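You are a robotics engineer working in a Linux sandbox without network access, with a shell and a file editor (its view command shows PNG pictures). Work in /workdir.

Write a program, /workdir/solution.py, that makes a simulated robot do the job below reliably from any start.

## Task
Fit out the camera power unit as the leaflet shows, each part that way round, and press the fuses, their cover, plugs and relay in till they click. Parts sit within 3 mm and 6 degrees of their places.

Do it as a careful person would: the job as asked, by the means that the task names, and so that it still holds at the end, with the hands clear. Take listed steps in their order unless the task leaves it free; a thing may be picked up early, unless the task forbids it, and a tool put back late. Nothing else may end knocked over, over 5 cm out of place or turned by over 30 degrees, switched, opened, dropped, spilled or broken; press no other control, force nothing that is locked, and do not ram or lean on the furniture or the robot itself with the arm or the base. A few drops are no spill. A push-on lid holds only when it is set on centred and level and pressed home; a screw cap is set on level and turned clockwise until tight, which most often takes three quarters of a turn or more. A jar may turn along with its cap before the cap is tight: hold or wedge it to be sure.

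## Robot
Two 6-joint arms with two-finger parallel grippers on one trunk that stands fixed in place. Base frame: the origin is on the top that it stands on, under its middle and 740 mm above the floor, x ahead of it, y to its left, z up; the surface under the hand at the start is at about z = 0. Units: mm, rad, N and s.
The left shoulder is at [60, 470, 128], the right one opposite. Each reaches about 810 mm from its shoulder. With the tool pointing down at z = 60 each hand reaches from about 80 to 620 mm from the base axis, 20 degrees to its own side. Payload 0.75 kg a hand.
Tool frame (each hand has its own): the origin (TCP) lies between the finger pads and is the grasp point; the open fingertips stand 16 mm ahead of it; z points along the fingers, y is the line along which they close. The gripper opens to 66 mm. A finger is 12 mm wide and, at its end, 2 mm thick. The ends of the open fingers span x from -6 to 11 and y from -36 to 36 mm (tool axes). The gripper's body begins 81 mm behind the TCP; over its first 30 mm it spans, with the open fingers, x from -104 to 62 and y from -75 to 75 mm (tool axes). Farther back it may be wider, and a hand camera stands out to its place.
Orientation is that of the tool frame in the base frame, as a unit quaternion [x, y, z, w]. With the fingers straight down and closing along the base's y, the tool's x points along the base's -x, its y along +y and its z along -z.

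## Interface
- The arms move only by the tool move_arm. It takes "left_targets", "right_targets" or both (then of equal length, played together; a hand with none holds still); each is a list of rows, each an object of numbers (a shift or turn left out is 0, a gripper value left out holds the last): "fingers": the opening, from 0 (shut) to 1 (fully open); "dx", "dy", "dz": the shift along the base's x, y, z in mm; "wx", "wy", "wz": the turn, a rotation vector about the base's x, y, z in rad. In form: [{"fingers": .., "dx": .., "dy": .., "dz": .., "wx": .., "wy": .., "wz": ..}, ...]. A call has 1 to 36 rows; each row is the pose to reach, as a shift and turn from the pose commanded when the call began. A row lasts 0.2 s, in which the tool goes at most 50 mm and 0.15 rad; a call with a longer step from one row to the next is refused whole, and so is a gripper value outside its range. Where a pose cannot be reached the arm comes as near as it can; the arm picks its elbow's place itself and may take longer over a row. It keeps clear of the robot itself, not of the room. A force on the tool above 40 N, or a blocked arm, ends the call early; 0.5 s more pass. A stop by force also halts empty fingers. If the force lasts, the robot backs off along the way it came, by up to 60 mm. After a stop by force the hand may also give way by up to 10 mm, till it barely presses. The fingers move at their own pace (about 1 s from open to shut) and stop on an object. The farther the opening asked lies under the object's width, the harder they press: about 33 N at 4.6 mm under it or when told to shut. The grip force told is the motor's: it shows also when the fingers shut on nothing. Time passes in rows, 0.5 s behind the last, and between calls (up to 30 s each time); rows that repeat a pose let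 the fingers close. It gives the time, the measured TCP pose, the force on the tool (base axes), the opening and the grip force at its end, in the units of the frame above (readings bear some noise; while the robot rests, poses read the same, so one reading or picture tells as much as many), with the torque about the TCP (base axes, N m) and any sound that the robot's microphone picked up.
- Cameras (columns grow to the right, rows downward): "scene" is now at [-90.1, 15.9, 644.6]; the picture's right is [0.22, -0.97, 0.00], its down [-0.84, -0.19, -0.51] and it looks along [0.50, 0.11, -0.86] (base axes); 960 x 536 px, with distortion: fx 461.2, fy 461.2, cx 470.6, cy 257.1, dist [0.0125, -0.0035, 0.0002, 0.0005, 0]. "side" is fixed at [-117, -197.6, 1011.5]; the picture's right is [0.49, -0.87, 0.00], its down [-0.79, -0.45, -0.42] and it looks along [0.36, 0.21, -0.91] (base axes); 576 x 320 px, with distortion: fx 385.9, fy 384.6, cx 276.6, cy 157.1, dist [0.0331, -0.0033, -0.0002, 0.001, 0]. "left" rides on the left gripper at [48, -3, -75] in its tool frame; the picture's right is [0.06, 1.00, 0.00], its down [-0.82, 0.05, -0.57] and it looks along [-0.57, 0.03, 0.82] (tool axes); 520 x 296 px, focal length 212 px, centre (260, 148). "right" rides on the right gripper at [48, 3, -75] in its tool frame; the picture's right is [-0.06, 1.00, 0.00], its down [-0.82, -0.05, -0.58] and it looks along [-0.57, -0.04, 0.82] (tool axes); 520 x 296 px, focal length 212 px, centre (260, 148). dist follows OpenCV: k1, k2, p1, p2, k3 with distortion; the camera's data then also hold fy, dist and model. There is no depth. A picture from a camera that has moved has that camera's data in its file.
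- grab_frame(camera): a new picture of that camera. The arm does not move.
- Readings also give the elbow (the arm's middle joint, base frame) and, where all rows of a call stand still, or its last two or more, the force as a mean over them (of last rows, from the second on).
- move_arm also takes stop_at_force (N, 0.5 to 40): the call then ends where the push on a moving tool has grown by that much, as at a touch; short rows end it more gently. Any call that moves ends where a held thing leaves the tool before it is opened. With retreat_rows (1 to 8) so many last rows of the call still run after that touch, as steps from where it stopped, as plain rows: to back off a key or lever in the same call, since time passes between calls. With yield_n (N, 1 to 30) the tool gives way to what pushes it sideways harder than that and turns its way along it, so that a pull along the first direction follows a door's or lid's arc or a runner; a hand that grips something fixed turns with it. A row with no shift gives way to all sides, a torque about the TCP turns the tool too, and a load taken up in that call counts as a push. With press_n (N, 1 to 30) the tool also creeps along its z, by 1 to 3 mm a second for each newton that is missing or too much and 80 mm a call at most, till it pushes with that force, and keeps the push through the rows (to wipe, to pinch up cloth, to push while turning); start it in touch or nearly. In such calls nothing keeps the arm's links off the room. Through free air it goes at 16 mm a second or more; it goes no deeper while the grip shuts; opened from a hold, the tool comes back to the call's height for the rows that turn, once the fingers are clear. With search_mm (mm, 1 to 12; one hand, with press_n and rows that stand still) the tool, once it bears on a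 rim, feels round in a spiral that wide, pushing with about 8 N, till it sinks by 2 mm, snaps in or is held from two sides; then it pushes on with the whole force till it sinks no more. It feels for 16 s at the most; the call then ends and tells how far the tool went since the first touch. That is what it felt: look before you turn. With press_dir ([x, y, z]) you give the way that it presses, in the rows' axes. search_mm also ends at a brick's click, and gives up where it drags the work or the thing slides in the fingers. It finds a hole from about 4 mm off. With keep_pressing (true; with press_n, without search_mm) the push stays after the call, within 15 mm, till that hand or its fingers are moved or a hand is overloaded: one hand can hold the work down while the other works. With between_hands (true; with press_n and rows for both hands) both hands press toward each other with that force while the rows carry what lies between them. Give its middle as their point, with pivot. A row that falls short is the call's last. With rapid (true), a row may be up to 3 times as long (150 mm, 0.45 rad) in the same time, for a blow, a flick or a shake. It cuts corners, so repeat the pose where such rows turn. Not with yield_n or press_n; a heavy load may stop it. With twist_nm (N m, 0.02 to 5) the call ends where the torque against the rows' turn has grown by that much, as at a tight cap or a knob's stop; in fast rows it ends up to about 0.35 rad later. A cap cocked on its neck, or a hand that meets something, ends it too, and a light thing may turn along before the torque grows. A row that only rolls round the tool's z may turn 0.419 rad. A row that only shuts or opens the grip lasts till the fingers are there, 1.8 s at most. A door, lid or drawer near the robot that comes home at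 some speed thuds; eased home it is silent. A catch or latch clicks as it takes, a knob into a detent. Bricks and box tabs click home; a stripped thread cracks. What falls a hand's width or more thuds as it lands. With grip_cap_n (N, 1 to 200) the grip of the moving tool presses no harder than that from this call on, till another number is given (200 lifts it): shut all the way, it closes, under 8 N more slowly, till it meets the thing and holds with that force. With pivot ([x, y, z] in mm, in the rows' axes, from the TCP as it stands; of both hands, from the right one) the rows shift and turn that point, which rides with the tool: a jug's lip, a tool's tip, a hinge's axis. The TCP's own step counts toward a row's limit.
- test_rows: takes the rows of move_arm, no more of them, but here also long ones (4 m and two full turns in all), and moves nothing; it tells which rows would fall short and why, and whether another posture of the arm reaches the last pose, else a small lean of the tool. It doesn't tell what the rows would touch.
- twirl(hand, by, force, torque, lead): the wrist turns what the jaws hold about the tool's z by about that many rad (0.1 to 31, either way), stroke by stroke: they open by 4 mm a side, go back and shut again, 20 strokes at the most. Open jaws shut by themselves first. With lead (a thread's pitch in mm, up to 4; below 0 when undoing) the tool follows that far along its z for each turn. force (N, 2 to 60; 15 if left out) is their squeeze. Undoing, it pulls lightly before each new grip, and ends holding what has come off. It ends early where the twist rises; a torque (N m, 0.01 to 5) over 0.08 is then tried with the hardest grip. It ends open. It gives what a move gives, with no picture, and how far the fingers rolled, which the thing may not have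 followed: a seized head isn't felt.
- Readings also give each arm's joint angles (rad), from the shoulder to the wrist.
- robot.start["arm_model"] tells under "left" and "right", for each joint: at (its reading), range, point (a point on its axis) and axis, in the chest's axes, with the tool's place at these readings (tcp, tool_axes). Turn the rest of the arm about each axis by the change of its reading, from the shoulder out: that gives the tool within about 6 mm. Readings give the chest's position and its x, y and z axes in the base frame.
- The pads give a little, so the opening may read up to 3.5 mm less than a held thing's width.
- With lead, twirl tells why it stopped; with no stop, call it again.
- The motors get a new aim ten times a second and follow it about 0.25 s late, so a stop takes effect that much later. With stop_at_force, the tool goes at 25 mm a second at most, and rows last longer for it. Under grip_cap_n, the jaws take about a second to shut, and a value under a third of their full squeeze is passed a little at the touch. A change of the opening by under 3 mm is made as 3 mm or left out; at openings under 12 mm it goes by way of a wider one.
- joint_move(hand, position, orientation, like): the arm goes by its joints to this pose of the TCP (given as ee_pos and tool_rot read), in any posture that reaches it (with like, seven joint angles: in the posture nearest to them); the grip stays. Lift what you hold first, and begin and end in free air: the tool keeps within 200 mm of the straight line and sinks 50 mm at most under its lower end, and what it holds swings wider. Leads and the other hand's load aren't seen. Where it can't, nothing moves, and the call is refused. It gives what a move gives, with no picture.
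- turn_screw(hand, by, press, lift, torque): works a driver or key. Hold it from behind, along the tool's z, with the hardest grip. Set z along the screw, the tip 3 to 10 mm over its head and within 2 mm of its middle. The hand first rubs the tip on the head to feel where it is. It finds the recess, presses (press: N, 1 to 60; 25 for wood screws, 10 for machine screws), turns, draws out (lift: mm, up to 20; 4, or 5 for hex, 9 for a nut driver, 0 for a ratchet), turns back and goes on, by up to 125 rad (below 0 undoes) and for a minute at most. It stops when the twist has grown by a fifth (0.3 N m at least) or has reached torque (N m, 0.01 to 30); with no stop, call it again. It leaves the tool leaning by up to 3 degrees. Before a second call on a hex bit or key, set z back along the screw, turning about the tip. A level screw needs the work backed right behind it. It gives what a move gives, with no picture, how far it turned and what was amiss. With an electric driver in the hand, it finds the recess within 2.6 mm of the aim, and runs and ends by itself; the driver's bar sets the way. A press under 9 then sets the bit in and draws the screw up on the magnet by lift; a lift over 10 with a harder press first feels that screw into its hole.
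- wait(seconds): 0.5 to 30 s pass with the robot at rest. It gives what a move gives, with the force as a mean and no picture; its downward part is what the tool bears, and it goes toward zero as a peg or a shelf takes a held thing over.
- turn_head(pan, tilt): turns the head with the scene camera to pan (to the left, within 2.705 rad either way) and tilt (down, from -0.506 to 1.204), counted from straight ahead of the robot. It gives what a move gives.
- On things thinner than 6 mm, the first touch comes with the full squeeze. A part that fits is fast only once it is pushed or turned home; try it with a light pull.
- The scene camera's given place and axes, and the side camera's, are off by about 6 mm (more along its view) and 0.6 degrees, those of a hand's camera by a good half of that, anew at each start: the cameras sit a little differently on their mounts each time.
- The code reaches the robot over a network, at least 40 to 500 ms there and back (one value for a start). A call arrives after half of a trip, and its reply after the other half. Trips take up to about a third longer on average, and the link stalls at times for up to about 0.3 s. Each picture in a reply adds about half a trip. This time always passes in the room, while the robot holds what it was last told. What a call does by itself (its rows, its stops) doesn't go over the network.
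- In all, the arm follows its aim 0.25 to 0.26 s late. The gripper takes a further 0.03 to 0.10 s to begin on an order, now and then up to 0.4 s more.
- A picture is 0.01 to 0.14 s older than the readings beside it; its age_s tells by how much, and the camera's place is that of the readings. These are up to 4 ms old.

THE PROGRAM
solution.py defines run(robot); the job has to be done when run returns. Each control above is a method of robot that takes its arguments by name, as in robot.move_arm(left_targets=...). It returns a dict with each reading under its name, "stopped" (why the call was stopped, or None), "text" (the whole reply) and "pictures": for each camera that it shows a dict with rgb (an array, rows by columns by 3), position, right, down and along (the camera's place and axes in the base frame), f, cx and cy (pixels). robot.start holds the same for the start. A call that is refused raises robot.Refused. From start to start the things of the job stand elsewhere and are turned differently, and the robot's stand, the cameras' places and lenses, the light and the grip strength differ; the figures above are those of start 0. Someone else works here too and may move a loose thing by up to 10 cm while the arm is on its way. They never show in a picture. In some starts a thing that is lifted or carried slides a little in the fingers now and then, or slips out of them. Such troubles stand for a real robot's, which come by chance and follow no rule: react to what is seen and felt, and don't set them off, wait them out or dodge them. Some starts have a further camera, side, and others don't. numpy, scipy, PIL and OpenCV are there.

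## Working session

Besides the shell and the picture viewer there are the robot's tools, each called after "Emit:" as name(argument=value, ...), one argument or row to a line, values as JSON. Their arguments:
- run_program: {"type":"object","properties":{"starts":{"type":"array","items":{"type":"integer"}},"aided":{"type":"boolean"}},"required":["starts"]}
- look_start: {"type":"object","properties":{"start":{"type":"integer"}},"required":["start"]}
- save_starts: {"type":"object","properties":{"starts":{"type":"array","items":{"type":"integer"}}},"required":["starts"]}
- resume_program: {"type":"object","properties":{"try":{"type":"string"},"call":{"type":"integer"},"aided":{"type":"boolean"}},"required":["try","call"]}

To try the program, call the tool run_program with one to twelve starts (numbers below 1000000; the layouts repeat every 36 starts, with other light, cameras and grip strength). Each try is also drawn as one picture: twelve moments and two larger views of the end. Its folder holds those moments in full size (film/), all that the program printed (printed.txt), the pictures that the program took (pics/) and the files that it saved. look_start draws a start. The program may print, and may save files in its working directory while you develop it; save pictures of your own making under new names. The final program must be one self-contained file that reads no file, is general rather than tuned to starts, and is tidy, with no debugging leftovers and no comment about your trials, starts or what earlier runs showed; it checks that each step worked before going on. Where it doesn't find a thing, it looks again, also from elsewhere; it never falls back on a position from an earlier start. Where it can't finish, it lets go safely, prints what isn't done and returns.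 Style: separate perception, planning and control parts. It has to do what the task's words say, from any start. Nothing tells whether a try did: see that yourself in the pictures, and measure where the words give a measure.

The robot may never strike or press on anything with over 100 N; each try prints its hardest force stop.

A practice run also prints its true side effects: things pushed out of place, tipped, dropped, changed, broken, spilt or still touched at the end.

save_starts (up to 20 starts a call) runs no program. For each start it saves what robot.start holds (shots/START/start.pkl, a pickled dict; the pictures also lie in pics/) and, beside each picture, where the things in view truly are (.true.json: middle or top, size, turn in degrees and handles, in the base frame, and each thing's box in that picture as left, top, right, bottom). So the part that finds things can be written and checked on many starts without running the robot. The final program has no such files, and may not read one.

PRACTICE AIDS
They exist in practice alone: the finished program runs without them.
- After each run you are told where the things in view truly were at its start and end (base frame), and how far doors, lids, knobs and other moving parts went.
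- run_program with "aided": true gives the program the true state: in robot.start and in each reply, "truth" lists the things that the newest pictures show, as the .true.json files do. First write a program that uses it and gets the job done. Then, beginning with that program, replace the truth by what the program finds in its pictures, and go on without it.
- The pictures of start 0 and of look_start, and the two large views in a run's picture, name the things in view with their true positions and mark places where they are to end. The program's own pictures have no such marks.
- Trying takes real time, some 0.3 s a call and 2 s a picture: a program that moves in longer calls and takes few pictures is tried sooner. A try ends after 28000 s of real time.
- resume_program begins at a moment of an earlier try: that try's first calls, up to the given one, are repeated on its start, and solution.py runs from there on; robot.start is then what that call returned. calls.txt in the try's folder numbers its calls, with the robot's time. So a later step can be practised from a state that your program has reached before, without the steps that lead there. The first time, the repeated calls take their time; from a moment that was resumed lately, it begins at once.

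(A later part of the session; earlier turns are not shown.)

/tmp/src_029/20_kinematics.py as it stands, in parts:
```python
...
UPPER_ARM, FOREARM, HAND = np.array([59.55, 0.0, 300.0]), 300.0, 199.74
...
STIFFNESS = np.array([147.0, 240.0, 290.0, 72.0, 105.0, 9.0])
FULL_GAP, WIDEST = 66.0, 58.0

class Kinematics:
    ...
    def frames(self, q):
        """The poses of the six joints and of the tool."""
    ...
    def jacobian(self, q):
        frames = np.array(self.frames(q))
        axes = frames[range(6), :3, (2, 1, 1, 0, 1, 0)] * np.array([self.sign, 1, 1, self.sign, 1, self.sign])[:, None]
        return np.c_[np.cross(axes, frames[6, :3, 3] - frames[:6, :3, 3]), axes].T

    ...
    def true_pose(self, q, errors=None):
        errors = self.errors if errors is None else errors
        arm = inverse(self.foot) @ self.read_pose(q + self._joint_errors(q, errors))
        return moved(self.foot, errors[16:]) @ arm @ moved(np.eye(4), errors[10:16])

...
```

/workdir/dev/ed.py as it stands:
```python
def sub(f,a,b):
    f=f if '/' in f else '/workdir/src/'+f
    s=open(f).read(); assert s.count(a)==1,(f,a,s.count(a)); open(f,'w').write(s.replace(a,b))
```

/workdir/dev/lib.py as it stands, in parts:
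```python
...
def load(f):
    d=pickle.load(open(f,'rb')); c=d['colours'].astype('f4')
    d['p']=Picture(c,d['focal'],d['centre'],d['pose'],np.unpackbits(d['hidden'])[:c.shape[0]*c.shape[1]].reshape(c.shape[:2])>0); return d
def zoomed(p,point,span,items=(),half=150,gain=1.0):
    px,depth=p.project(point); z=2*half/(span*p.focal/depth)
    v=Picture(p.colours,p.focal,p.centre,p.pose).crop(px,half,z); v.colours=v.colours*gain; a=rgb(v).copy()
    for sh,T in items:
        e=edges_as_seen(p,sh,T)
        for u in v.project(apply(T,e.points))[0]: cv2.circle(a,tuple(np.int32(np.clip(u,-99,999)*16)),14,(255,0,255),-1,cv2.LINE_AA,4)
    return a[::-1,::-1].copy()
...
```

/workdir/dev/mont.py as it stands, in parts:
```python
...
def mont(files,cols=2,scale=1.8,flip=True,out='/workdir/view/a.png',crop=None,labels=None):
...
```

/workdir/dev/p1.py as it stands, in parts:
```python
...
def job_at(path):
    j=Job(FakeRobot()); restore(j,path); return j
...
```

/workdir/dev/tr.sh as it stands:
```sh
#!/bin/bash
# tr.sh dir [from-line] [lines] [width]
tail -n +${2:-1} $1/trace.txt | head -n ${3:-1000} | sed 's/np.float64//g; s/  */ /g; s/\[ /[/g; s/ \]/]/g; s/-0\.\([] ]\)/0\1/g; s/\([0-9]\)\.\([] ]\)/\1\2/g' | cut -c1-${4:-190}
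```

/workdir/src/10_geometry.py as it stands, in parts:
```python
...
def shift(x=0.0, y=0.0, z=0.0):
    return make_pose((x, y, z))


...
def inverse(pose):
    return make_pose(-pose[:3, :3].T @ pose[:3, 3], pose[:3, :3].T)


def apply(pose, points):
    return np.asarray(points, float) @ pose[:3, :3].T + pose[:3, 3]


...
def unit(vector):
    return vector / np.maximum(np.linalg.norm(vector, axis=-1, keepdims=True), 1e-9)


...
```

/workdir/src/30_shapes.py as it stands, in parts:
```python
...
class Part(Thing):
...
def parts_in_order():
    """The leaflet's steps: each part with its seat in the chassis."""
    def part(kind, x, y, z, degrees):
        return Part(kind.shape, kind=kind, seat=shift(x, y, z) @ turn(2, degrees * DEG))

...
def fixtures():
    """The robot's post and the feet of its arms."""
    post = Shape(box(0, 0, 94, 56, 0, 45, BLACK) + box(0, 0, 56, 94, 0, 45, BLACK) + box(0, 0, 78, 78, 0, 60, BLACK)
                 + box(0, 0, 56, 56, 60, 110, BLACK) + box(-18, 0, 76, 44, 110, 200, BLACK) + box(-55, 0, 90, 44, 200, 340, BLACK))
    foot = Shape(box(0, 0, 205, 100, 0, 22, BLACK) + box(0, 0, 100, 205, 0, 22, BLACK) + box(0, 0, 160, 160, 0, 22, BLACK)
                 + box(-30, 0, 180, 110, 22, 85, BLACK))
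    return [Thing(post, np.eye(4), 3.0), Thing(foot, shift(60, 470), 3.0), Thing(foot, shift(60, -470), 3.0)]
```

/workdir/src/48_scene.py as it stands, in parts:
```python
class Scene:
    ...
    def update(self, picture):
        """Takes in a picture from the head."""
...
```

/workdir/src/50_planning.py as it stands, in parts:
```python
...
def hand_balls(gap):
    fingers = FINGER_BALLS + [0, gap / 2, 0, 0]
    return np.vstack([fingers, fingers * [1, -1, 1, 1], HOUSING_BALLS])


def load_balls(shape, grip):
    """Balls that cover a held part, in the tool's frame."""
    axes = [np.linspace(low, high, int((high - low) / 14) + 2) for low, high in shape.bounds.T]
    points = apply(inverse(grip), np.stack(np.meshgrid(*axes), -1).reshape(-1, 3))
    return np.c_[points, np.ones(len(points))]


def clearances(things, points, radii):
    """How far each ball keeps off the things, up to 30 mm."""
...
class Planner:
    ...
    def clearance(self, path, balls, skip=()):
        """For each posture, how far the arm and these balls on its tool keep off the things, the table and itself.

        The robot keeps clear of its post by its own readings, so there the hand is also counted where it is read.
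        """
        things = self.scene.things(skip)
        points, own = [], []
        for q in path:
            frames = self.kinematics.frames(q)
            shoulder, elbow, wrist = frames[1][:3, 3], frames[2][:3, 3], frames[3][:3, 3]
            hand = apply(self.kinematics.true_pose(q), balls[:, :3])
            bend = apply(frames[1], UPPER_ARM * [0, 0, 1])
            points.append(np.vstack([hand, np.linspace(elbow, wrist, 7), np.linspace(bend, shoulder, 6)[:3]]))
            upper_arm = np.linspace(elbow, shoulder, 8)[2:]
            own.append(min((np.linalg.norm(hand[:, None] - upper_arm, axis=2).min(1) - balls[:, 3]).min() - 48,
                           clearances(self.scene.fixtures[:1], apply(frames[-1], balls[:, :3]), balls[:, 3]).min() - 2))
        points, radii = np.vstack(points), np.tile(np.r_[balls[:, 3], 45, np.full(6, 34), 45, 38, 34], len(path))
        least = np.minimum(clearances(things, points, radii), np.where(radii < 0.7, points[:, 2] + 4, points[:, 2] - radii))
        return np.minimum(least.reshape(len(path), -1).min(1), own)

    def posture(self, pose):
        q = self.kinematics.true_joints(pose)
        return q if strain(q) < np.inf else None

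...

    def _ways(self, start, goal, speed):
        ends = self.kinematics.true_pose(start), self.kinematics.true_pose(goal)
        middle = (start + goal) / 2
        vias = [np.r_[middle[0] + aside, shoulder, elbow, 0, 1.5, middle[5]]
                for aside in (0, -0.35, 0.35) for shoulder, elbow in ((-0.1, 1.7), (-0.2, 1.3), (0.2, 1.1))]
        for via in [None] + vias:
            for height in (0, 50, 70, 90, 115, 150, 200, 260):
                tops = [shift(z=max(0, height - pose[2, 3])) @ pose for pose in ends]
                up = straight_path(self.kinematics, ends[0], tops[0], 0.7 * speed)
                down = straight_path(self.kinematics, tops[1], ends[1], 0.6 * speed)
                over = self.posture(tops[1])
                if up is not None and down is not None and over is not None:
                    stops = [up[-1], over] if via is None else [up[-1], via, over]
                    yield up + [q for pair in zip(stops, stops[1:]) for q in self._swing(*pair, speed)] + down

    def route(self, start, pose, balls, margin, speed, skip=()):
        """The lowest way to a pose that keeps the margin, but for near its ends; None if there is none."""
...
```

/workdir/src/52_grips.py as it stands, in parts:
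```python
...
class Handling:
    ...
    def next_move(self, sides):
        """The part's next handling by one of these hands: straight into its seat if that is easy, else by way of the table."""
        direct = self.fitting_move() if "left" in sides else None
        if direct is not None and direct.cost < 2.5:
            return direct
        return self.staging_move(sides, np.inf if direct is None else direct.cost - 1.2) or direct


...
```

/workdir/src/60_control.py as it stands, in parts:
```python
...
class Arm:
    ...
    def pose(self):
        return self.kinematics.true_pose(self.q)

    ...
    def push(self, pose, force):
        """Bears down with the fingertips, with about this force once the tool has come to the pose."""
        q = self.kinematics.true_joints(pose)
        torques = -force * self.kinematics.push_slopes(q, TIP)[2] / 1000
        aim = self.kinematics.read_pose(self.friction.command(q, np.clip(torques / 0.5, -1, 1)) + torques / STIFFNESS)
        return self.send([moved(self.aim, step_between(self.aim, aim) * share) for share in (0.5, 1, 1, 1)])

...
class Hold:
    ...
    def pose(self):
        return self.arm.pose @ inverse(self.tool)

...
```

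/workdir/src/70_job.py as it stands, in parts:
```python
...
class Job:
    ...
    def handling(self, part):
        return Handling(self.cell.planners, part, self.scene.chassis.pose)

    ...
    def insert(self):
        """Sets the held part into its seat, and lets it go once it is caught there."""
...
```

```bash
cd /workdir && python3 - <<'E'
import sys; sys.path.insert(0,'dev')
from ed import sub
sub('50_planning.py','''        The robot keeps clear of its post by its own readings, so there the hand is also counted where it is read.''','''        The robot keeps clear of its post and of the arm's foot by its own readings, so there the hand counts where it is read.''')
sub('50_planning.py','''            upper_arm = np.linspace(elbow, shoulder, 8)[2:]
            own.append(min((np.linalg.norm(hand[:, None] - upper_arm, axis=2).min(1) - balls[:, 3]).min() - 48,
                           clearances(self.scene.fixtures[:1], apply(frames[-1], balls[:, :3]), balls[:, 3]).min() - 2))
''','''            read = apply(frames[-1], balls[:, :3])
            upper_arm = np.linalg.norm(hand[:, None] - np.linspace(elbow, shoulder, 8)[2:], axis=2).min(1) - 48
            foot = np.maximum(np.linalg.norm((read - shoulder)[:, :2], axis=1) - 112, read[:, 2] - 84)
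            post = clearances(self.scene.fixtures[:1], read, balls[:, 3]).min() - 2
            own.append(min((np.minimum(upper_arm, foot) - balls[:, 3]).min(), post))
''')
E
for s in 22 24; do echo == $s; dev/tr.sh runs/030_start$s 1 4000 250 | grep -B5 -A9 "stopped in.*force" | head -42; done
```

```text
== 22
 546 176 36 pick purple fuse right cost 1.61 gap 33.0 depth 4.7 width 19.0 [0.4 -0.2 -0.9] staged
 551 178 36 above 0.95 [-0.2 -0.1 -0.3 0.1 0 0.1] ev 0.66
 554 181 37 down -0.7 [0.4 0.2 -0.1 0.1 -0.2 -0.1] [0.6 1.9 7.5]
 554 182 37 shut 17.8 [-0.5 1.7 0 0.1 -0.3 0]
 556 184 37 held 17.8 [-1.6 0 -0.3 -0.1 0.7 0.1] ev 0.51
 562 185 38 TEXT stopped in row 29 (right hand): the force on the tool passed its limit at 40 N (the readings are from after the stop)
 562 185 38 TROUBLE the arm was stopped on its way
 566 189 38 TEXT stopped in row 5 (right hand): the force on the tool passed its limit at 40 N (the readings are from after the stop)
 566 189 38 lost [407.5 -8.7 113.7] False
 567 190 38 TEXT heard: thud, thud
 574 195 39 chassis from the head 0.89 203 [0 0 0 0 0 0]
 579 195 39 spotted fuse 89 (434 280) plug 94 (392 -120) plug 94 (166 13) oran 91 (175 -191) rela 90 (469 -195) red 89 (174 -76) plug 88 (480 -16) purp 86 (413 -39) plug 85 (473 139) pink 38 (75 -52)
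 579 195 39 CHECKPOINT 195 fit purple fuse
 583 197 40 chassis from the head 0.9 204 [0 0 0 0 0 0]
 588 197 40 spotted fuse 89 (434 280) plug 94 (392 -120) plug 94 (166 13) oran 91 (175 -191) rela 91 (470 -194) red 89 (173 -76) plug 87 (480 -16) purp 86 (413 -39) plug 85 (473 139) pink 37 (75 -52)
 598 201 40 located purple fuse left score 0.71 lead 0.12 tint 0.92 0.98 47 [414.4 -39.9 3.2] [-1 0 0] was [413.8 -39.8 2.5]
 599 201 42 neighbour 0.86 77 [-0.4 -0.3 0.1 -0.1 0.5 0.2]
== 24
 458 176 43 pick plug right cost 0.95 gap 29.5 depth 10.5 width 15.5 [0 0 -1] staged
 467 179 43 above 1.0 [0.1 -0.1 0 0 0.1 0] ev 0.64
 469 182 44 down -0.7 [1.3 1.2 1.3 0.2 -0.3 -0.1] [0.7 -0.5 4.8]
 469 183 44 shut 14.5 [1.3 1.2 1.1 0.2 -0.3 -0.1]
 471 185 44 held 14.5 [-0.2 0.1 -0.2 0.1 -0.2 0] ev 0.43
 474 186 45 TEXT stopped in row 13 (right hand): the force on the tool passed its limit at 40 N (the readings are from after the stop)
 474 186 45 TROUBLE the arm was stopped on its way
 480 191 45 held 14.5 [0 -0.1 0.2 0.1 -0.3 0.1] ev 0.63
 489 199 47 chassis from the head 0.87 186 [0 0 0 0 0 0]
 494 199 47 spotted fuse 88 (493 296) plug 94 (157 -197) plug 93 (160 19) oran 90 (438 -101) purp 89 (307 -265) red 89 (380 -271) plug 80 (372 -106) pink 79 (471 139) plug 59 (472 18)
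 494 199 47 CHECKPOINT 199 fit plug
 498 201 48 chassis from the head 0.87 186 [0 0 0 0 0 0]
 503 201 48 spotted fuse 88 (493 297) plug 94 (157 -197) plug 93 (160 19) oran 90 (438 -101) purp 89 (307 -265) red 89 (380 -271) pink 80 (471 139) plug 80 (372 -106) plug 59 (472 18)
 513 205 48 located plug left score 0.8 lead 0.27 tint 0.99 0.91 68 [158 -198.1 5.8] [-1 0 0] was [157.9 -197.4 6]
 531 210 50 located plug right score 0.67 lead 0.32 tint 0.91 0.84 42 [156.9 -197.2 6.6] [-1 0 0] was [158 -198.1 5.8]
```

```bash
cd /workdir && cat > dev/r3.py <<'E'
from p1 import *
VERBOSE[0]=False
for run,call,k,idx,row in (('030_start22',176,37,2,29),('030_start24',176,44,7,13)):
    st=[s for s in sorted(glob.glob(f'runs/{run}/keep/state_*'),key=lambda s:int(s.split('_')[-1][:-4])) if int(s.split('_')[-1][:-4])<=call]
    j=job_at(st[-1]); d=load(glob.glob(f'runs/{run}/keep/{k:03d}_*')[0]); part=j.scene.parts[idx]; part.pose=d['items'][0][1]; part.doubt=0
    s=load(sorted(f for f in glob.glob(f'runs/{run}/keep/*survey*') if int(os.path.basename(f)[:3])<k)[-1]); pose=part.pose; s['p'].pose=inverse(j.scene.camera_step)@s['p'].pose; j.scene.update(s['p']); part.pose=pose; part.doubt=0
    m=j.handling(part).next_move(['right']); pl=j.cell.planners['right']
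    q0=pl.posture(shift(z=22)@pose@m.grip.pose); balls=np.vstack([hand_balls(18),load_balls(part.shape,m.grip.pose)])
    path=pl.route(q0,shift(z=14)@m.place@m.grip.pose,balls,12,24,[part]); print(run,m.cost,m.place[:3,3],len(path))
    for i,q in enumerate(path):
        if i%3==0 or i==row-1: 
            J=pl.kinematics.jacobian(q); J[:3]/=1000; w=np.sign(q-(path[i-1] if i else q0)); F=np.linalg.solve(J.T,w*np.array([0.44,4.3,2.3,.29,.5,.04]))
            print(i+1,q,pl.kinematics.true_pose(q)[:3,3].round(),np.linalg.norm(F[:3]).round())
E
python3 dev/r3.py
```

```text
030_start22 1.235074932385586 [148.27  95.22   2.55] 86
1 [ 0.84  0.92  0.75 -0.24  1.44 -1.8 ] [484. -66.  42.] 10.0
4 [ 0.84  0.92  0.61 -0.24  1.57 -1.83] [484. -66.  85.] 75.0
7 [ 0.84  0.95  0.44 -0.24  1.7  -1.87] [484. -66. 115.] 126.0
10 [ 0.84  0.95  0.44 -0.24  1.7  -1.85] [483. -65. 115.] 125.0
13 [ 0.85  0.95  0.45 -0.23  1.7  -1.8 ] [479. -61. 115.] 123.0
16 [ 0.86  0.95  0.45 -0.22  1.7  -1.72] [473. -56. 114.] 121.0
19 [ 0.88  0.94  0.46 -0.21  1.69 -1.6 ] [464. -48. 114.] 117.0
22 [ 0.9   0.94  0.47 -0.19  1.68 -1.46] [453. -38. 113.] 112.0
25 [ 0.92  0.93  0.49 -0.17  1.68 -1.29] [440. -26. 112.] 107.0
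28 [ 0.94  0.92  0.5  -0.14  1.67 -1.1 ] [424. -14. 111.] 102.0
29 [ 0.95  0.92  0.51 -0.13  1.67 -1.03] [418. -10. 111.] 101.0
31 [ 0.97  0.91  0.52 -0.11  1.66 -0.88] [406.  -1. 111.] 97.0
34 [ 1.    0.9   0.53 -0.08  1.65 -0.66] [387.  12. 110.] 92.0
37 [ 1.04  0.89  0.55 -0.05  1.64 -0.42] [365.  25. 110.] 88.0
40 [ 1.07  0.89  0.57 -0.02  1.63 -0.17] [343.  37. 110.] 83.0
43 [1.1  0.88 0.59 0.01 1.62 0.08] [319.  48. 109.] 79.0
46 [1.14 0.87 0.61 0.05 1.61 0.33] [296.  59. 110.] 76.0
49 [1.17 0.86 0.63 0.08 1.6  0.58] [272.  68. 110.] 73.0
52 [1.2  0.85 0.64 0.11 1.59 0.81] [249.  75. 111.] 70.0
55 [1.23 0.84 0.66 0.14 1.58 1.03] [228.  82. 111.] 67.0
58 [1.25 0.83 0.68 0.17 1.57 1.23] [208.  87. 112.] 65.0
61 [1.28 0.82 0.69 0.19 1.56 1.41] [190.  91. 113.] 64.0
64 [1.3  0.82 0.7  0.21 1.56 1.56] [174.  94. 113.] 62.0
67 [1.31 0.81 0.71 0.22 1.55 1.68] [162.  96. 114.] 61.0
70 [1.33 0.81 0.72 0.24 1.55 1.77] [152.  97. 114.] 60.0
73 [1.34 0.81 0.72 0.25 1.55 1.84] [146.  98. 115.] 60.0
76 [1.34 0.81 0.72 0.25 1.55 1.86] [143.  98. 115.] 60.0
79 [1.34 0.8  0.76 0.25 1.51 1.86] [143.  98. 105.] 56.0
82 [1.34 0.81 0.87 0.25 1.39 1.83] [143.  98.  65.] 9.0
85 [1.34 0.84 0.94 0.26 1.31 1.8 ] [143.  98.  33.] 9.0
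030_start24 0.9601373363378385 [148.5  20.    6. ] 40
1 [ 0.79  0.89  0.77 -0.    1.47  2.66] [475. -64.  43.] 10.0
4 [ 0.79  0.88  0.64 -0.    1.61  2.65] [475. -64.  86.] 71.0
7 [ 0.79  0.91  0.48 -0.    1.74  2.65] [475. -64. 115.] 110.0
10 [ 0.81  0.9   0.51 -0.    1.72  2.6 ] [465. -56. 116.] 101.0
13 [0.87 0.85 0.58 0.   1.69 2.47] [435. -36. 117.] 80.0
16 [0.97 0.79 0.7  0.   1.63 2.27] [387. -10. 118.] 62.0
19 [1.08 0.71 0.86 0.01 1.56 2.03] [327.  11. 115.] 48.0
22 [1.19 0.63 0.99 0.02 1.49 1.79] [266.  23. 115.] 40.0
25 [1.29 0.57 1.11 0.02 1.44 1.59] [213.  24. 115.] 36.0
28 [1.35 0.52 1.18 0.02 1.41 1.45] [179.  22. 115.] 33.0
31 [1.37 0.51 1.21 0.02 1.4  1.41] [167.  20. 115.] 33.0
34 [1.37 0.52 1.26 0.02 1.34 1.41] [167.  20.  94.] 10.0
37 [1.37 0.56 1.33 0.02 1.22 1.41] [167.  20.  52.] 10.0
40 [1.37 0.59 1.36 0.02 1.17 1.41] [167.  20.  31.] 10.0
```

```bash
cd /workdir && python3 - <<'E'
import sys; sys.path.insert(0,'dev')
from ed import sub
sub('50_planning.py','''                tops = [shift(z=max(0, height - pose[2, 3])) @ pose for pose in ends]
''','''                tops = [self._raised(pose, height) for pose in ends]
''')
sub('50_planning.py','''    def _ways(self, start, goal, speed):''','''    def _raised(self, pose, height):
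        """The pose raised to a height, and drawn in where that would stretch the arm so that its friction reads as a push."""
        wrist, lift = pose[:3, 3] - HAND * pose[:3, 2] - self.kinematics.foot[:3, 3], max(0, height - pose[2, 3])
        reach = np.sqrt(max(np.linalg.norm(wrist), EASY_REACH) ** 2 - (wrist[2] + lift) ** 2)
        return shift(*unit(wrist[:2]) * min(0, reach - np.linalg.norm(wrist[:2])), lift) @ pose

    def _ways(self, start, goal, speed):''')
sub('20_kinematics.py','FULL_GAP, WIDEST = 66.0, 58.0','FULL_GAP, WIDEST, EASY_REACH = 66.0, 58.0, 560.0')
E
python3 dev/r3.py | awk 'NR<8 || /030/'; dev/tr.sh runs/030_start23 1 4000 170 | grep -B42 -A6 "did not sit right" | grep -v "chassis\|held" | head -50
```

```text
030_start22 1.235074932385586 [148.27  95.22   2.55] 87
1 [ 0.84  0.92  0.76 -0.24  1.43 -1.8 ] [483. -67.  41.] 50.0
4 [ 0.84  0.85  0.77 -0.24  1.48 -1.81] [478. -74.  76.] 49.0
7 [ 0.84  0.79  0.76 -0.24  1.55 -1.83] [472. -80. 112.] 10.0
10 [ 0.84  0.79  0.75 -0.24  1.56 -1.82] [470. -80. 115.] 56.0
13 [ 0.85  0.79  0.76 -0.23  1.56 -1.78] [468. -77. 115.] 56.0
16 [ 0.86  0.78  0.76 -0.22  1.56 -1.71] [462. -72. 115.] 56.0
030_start24 0.9601373363378385 [148.5  20.    6. ] 40
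 532 243 52 pick pink fuse left cost 1.62 gap 33.0 depth 4.7 width 19.0 [-0.4 -0.6 -0.7] 
 538 246 52 above 0.95 [0 0 -0.3 -0.7 0.1 0] ev 0.61
 539 249 53 down -0.7 [0.2 -0.4 0 -0.1 0.1 0.3] [-4.5 14.6 4.8]
 540 250 53 shut 17.8 [0.7 -1.1 -0.1 -0.1 0.1 0.3]
 547 253 54 CHECKPOINT 253 insert pink fuse
 548 254 55 off seat [1.1 -0.6 24.9 0.3 -0.3 0] [2.9 -5 5.6] TRUE [1 -1 25.8] y-90 t0
 551 256 56 off seat [0.5 0.9 16.4 0.1 -0.1 0] [2.2 -3.9 4.7] TRUE [0 1 16.8] y-90 t0
 552 257 56 lined up 3 [0.4 -0.3 13.2 -0.3 0.1 -0.1]
 556 260 56 lowered 3.0 [0.2 0.9 6.9 -0.2 -0.3 0.2] [-6.4 11.7 7.7]
 558 261 56 push 6 [0 1.2 4.2 -0.2 -0.1 0.1] [6.2 -12.4 10.2] [0 0]
 559 262 56 push 11 [-0.1 1.8 2.7 0 0 -0.1] [-0.7 0.5 15.3] [0 -0.6]
 560 263 57 off seat [0 2.3 2.8 0.6 -0.1 0.1] [-0.7 0.5 15.3] TRUE [0 1 3.9] y-90 t7
 568 268 57 inspect pink fuse [0.6 0.5 4.4 -6.9 -11.8 2.3] ev [27 27 21 24] TRUE [-2 2 4.9] y-90 t14
 569 268 58 pick pink fuse left cost 1.79 gap 33.0 depth 7.0 width 19.0 [0.2 0.4 -0.9] 
 571 270 58 above 0.96 [0.4 0.3 0.1 0 0 -0.5] ev 0.64
 573 273 59 down -0.7 [0.2 0.3 -0.3 -0.2 0 -0.3] [0.7 -4.7 5.5]
 573 274 59 shut 17.8 [-0.3 0.7 -1.6 0 0 0.1]
 577 277 60 CHECKPOINT 277 insert pink fuse
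 578 278 61 off seat [0.9 1.5 24 0.1 -0.1 0] [-9.1 15.7 -0.5] TRUE [1 1 25.8] y-90 t4
 580 280 62 off seat [-0.6 0.3 15.8 0 0 0.2] [1.7 -3.4 5] TRUE [-1 0 17.8] y-90 t4
 581 281 62 lined up 3 [0.3 -0.3 13 0.1 -0.1 0]
 585 284 62 lowered 3.0 [0.3 0 4.7 0.1 0 -0.1] [-9.5 17.5 6.2]
 586 285 62 push 6 [0.2 0 3.5 0.1 0 0.1] [-1.4 -0.3 11.6] [0 0]
 587 286 62 push 11 [0.2 0.2 2 0 -0.1 -0.1] [1.6 -4.4 17.6] [-0.1 0]
 588 287 62 TEXT heard: snap
 588 287 62 push 16 [0.3 0.2 -1.5 0 -0.1 -0.2] [6.2 -9.2 23.1] [-0.2 -0.1]
 589 288 63 off seat [0.3 0.3 -1.2 0.2 -0.1 -0.1] [6.2 -9.2 23.1] TRUE [0 0 0.9] y-90 t1
 593 291 63 TROUBLE it did not sit right
 611 295 64 spotted fuse 70 (573 348) plug 94 (400 -129) plug 94 (169 170) plug 93 (486 -53) rela 91 (308 -299) red 83 (135 11) oran 79 (337 -181) plug 77 (277 -95)
 611 295 64 CHECKPOINT 295 fit pink fuse
 616 297 64 inspect pink fuse [0.4 0.2 0.8 -0.5 0.1 -0.2] ev [52 52 37 37] TRUE [0 0 0.9] y-90 t2
 620 303 65 push 6 [-0.4 0 0 0.1 0.2 0.1] [2.2 -3.6 8.4] [0 0]
```

```bash
cd /workdir && cat > dev/fall.py <<'E'
from p1 import *
VERBOSE[0]=False
KINDS={p.kind.name:p.kind for p in parts_in_order()}
def drops():
    out=[]
    for run in sorted(glob.glob('runs/030_start*')):
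        g={}
        for f in sorted(glob.glob(run+'/keep/*fallen*')):
            d=pickle.load(open(f,'rb')); g.setdefault(d['survey'],[]).append(f); meta=d
            if len(g[d['survey']])==1: out.append(dict(run=run,files=g[d['survey']],name=d['items'][0][0],**{k:d[k] for k in ('chassis','frame','true','survey','at','aim','seated')}))
    for d in out: d['c']=apply(d['frame'],d['true']['centre']); d['local']=apply(inverse(d['chassis']),d['c']); d['inside']=bool(np.all(abs(d['local'][:2])<(103,128)))
    return out
if __name__=='__main__':
    DD=drops(); pickle.dump(DD,open('dev/drops.pkl','wb'))
    for name in ('supply','battery','fuse cover','relay','plug','fuse'):
        print(name,[ '%d:%d,%d,%d t%d d%d'%(i,*d['local'],d['true']['tilt'],np.linalg.norm((d['at']-d['c'])[:2])) for i,d in enumerate(DD) if (name in d['name'] and (name!='fuse' or 'cover' not in d['name'])) and d['inside']], 'outside',sum(name in d['name'] and not d['inside'] for d in DD))
    print(DD[0]['true'])
E
python3 dev/fall.py | sed "s/'//g"
```

```text
supply [10:68,66,34 t2 d14, 42:20,102,37 t6 d9, 72:36,54,33 t6 d6] outside 0
battery [11:54,-52,37 t7 d3, 43:19,-83,46 t13 d8, 73:65,-67,41 t13 d21] outside 0
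fuse cover [83:11,-100,30 t6 d15] outside 6
relay [9:-40,-112,29 t90 d93, 12:-88,30,30 t82 d26, 26:16,-53,31 t33 d21, 36:-66,-71,28 t0 d28, 44:-78,-102,24 t90 d8, 56:61,-92,76 t0 d3, 66:44,85,58 t0 d6, 74:-43,20,30 t58 d22, 88:-41,59,28 t90 d23] outside 3
plug [5:-87,81,22 t115 d21, 6:-84,23,16 t90 d16, 7:-20,-47,16 t90 d23, 8:-42,-20,17 t90 d28, 15:-23,-105,21 t0 d0, 22:17,-104,9 t90 d40, 23:-87,41,17 t90 d17, 25:-81,-49,20 t180 d72, 34:-84,1,16 t90 d18, 37:-87,97,19 t90 d26, 38:64,0,27 t13 d12, 39:16,105,18 t104 d14, 40:-71,-5,32 t0 d1, 45:-88,93,21 t0 d2, 46:-59,-41,17 t90 d20, 52:-79,109,21 t66 d25, 54:-84,35,19 t66 d16, 62:-39,39,16 t90 d20, 64:65,42,52 t0 d3, 65:-85,-2,19 t118 d17, 67:60,-48,66 t90 d26, 68:-50,38,23 t128 d45, 69:17,39,16 t128 d18, 70:-85,26,16 t90 d26, 77:-84,47,17 t90 d20, 86:17,7,12 t90 d64, 87:-75,111,20 t55 d25, 95:-48,38,16 t90 d19, 97:-73,-16,27 t90 d12] outside 13
fuse [1:-37,72,18 t129 d27, 2:18,13,12 t131 d77, 14:17,77,12 t90 d42, 17:-42,101,12 t90 d85, 18:-45,40,19 t0 d5, 19:-83,20,12 t90 d5, 20:-54,-18,18 t90 d20, 27:-85,47,12 t90 d19, 28:15,48,10 t88 d11, 29:24,45,19 t160 d37, 30:-25,112,14 t68 d67, 47:-42,59,12 t90 d64, 48:11,-76,11 t90 d20, 49:-53,-36,12 t90 d49, 50:50,14,43 t90 d9, 57:-44,73,12 t90 d12, 58:93,113,20 t93 d38, 59:-87,21,16 t115 d26, 60:19,-10,14 t90 d62, 78:-48,64,17 t123 d14, 79:13,88,17 t149 d39, 80:-65,37,19 t70 d27, 81:-84,-84,11 t90 d27, 82:-77,-48,12 t90 d54, 89:-31,63,22 t120 d15, 90:-85,20,12 t90 d12, 91:-17,39,25 t90 d21, 92:-26,-18,25 t90 d26] outside 10
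{name: purple fuse, centre: [484.0, 106.0, 3.0], size: [5.0, 19.0, 19.0], yaw: 10.0, tilt: 90, foot_top_z: [0.0, 5.0]}
```

```bash
cd /workdir && cat > dev/fv.py <<'E'
"""fv.py span view-index ids..."""
from fall import *
DD=pickle.load(open('dev/drops.pkl','rb')); ims=[];lab=[]
for i in map(int,sys.argv[3:]):
    d=DD[i]
    for v in map(int,sys.argv[2]):
        if v<len(d['files']): ims.append(zoomed(load(d['files'][v])['p'],d['c'],float(sys.argv[1]),[],90)); lab.append('%d t%d z%d'%(i,d['true']['tilt'],d['c'][2]))
mont(ims,8,1,False,labels=lab)
E
python3 dev/fv.py 75 01 1 2 14 17 18 19 20 27 28 29 30 47 48 49 50 57 58 59 60 78 79 80 81 82 89 90 91 92
```

```text
(no output)
```

View /workdir/view/a.png

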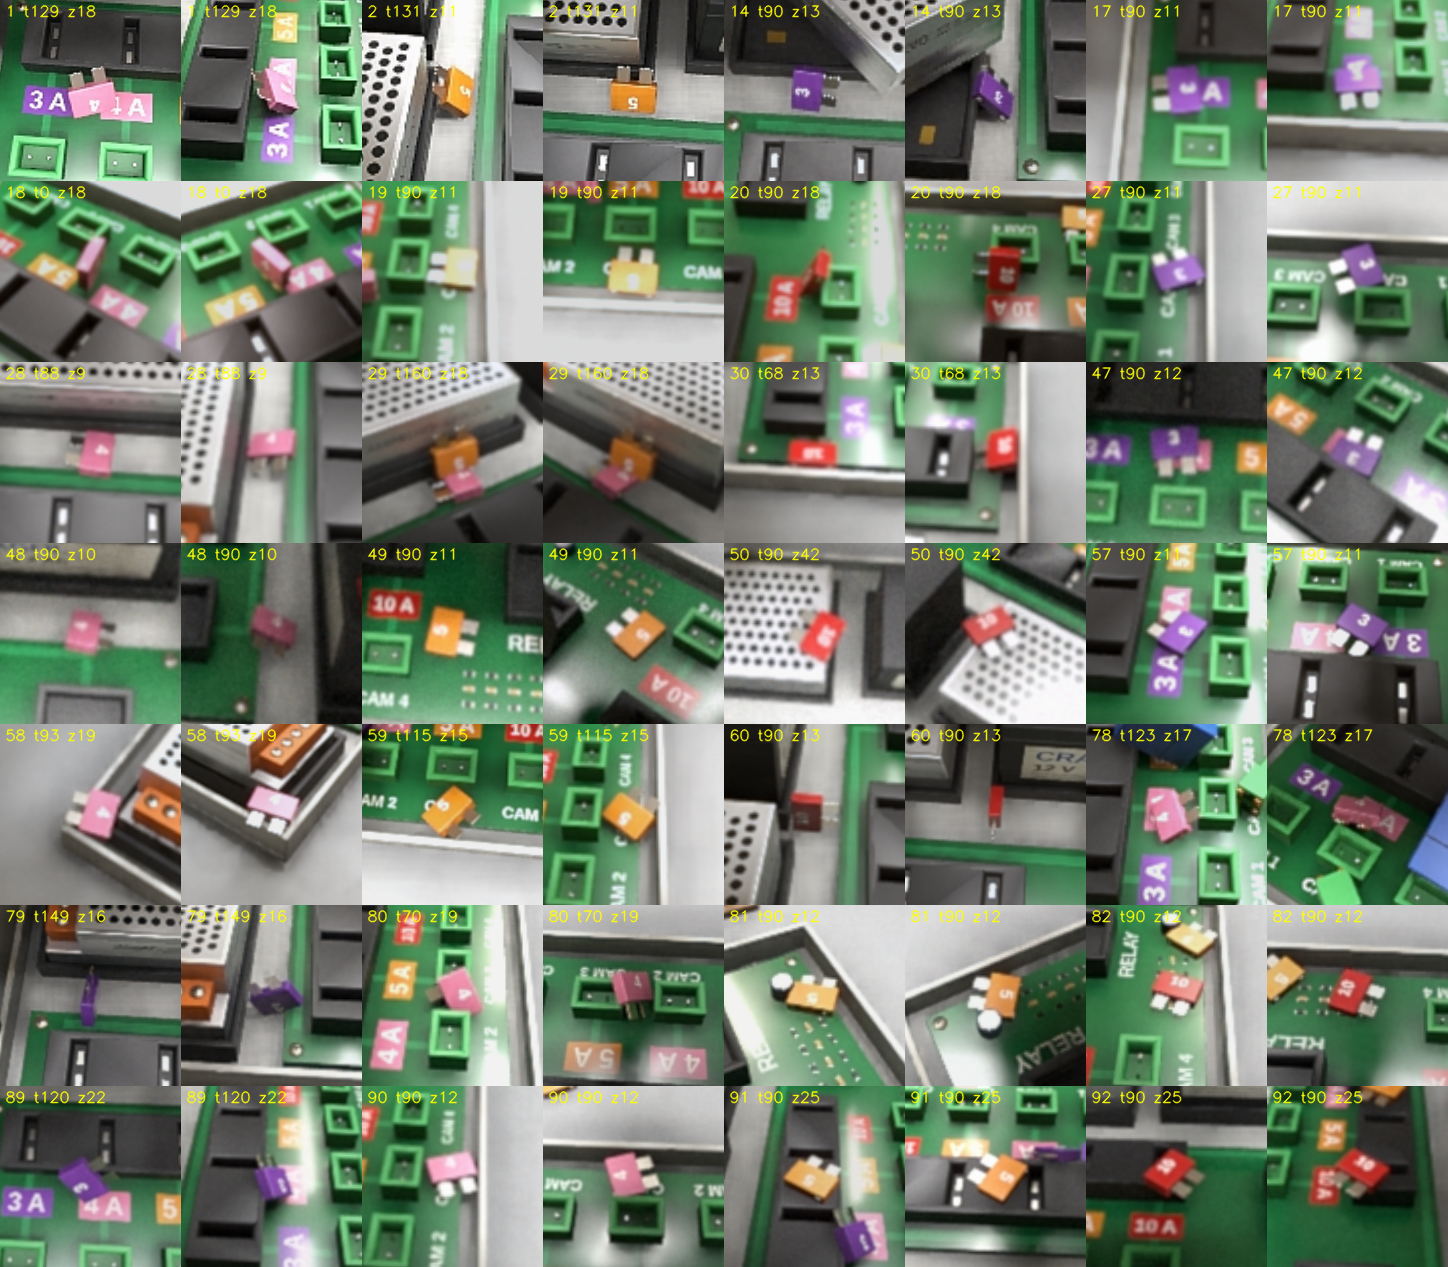

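```bash
cd /workdir && python3 dev/fv.py 75 01 5 6 7 8 15 22 23 25 34 37 38 39 40 45 46 52 54 62 64 65 67 68 69 70 77 86 87 95 97 9 26 74
```

```text
(no output)
```

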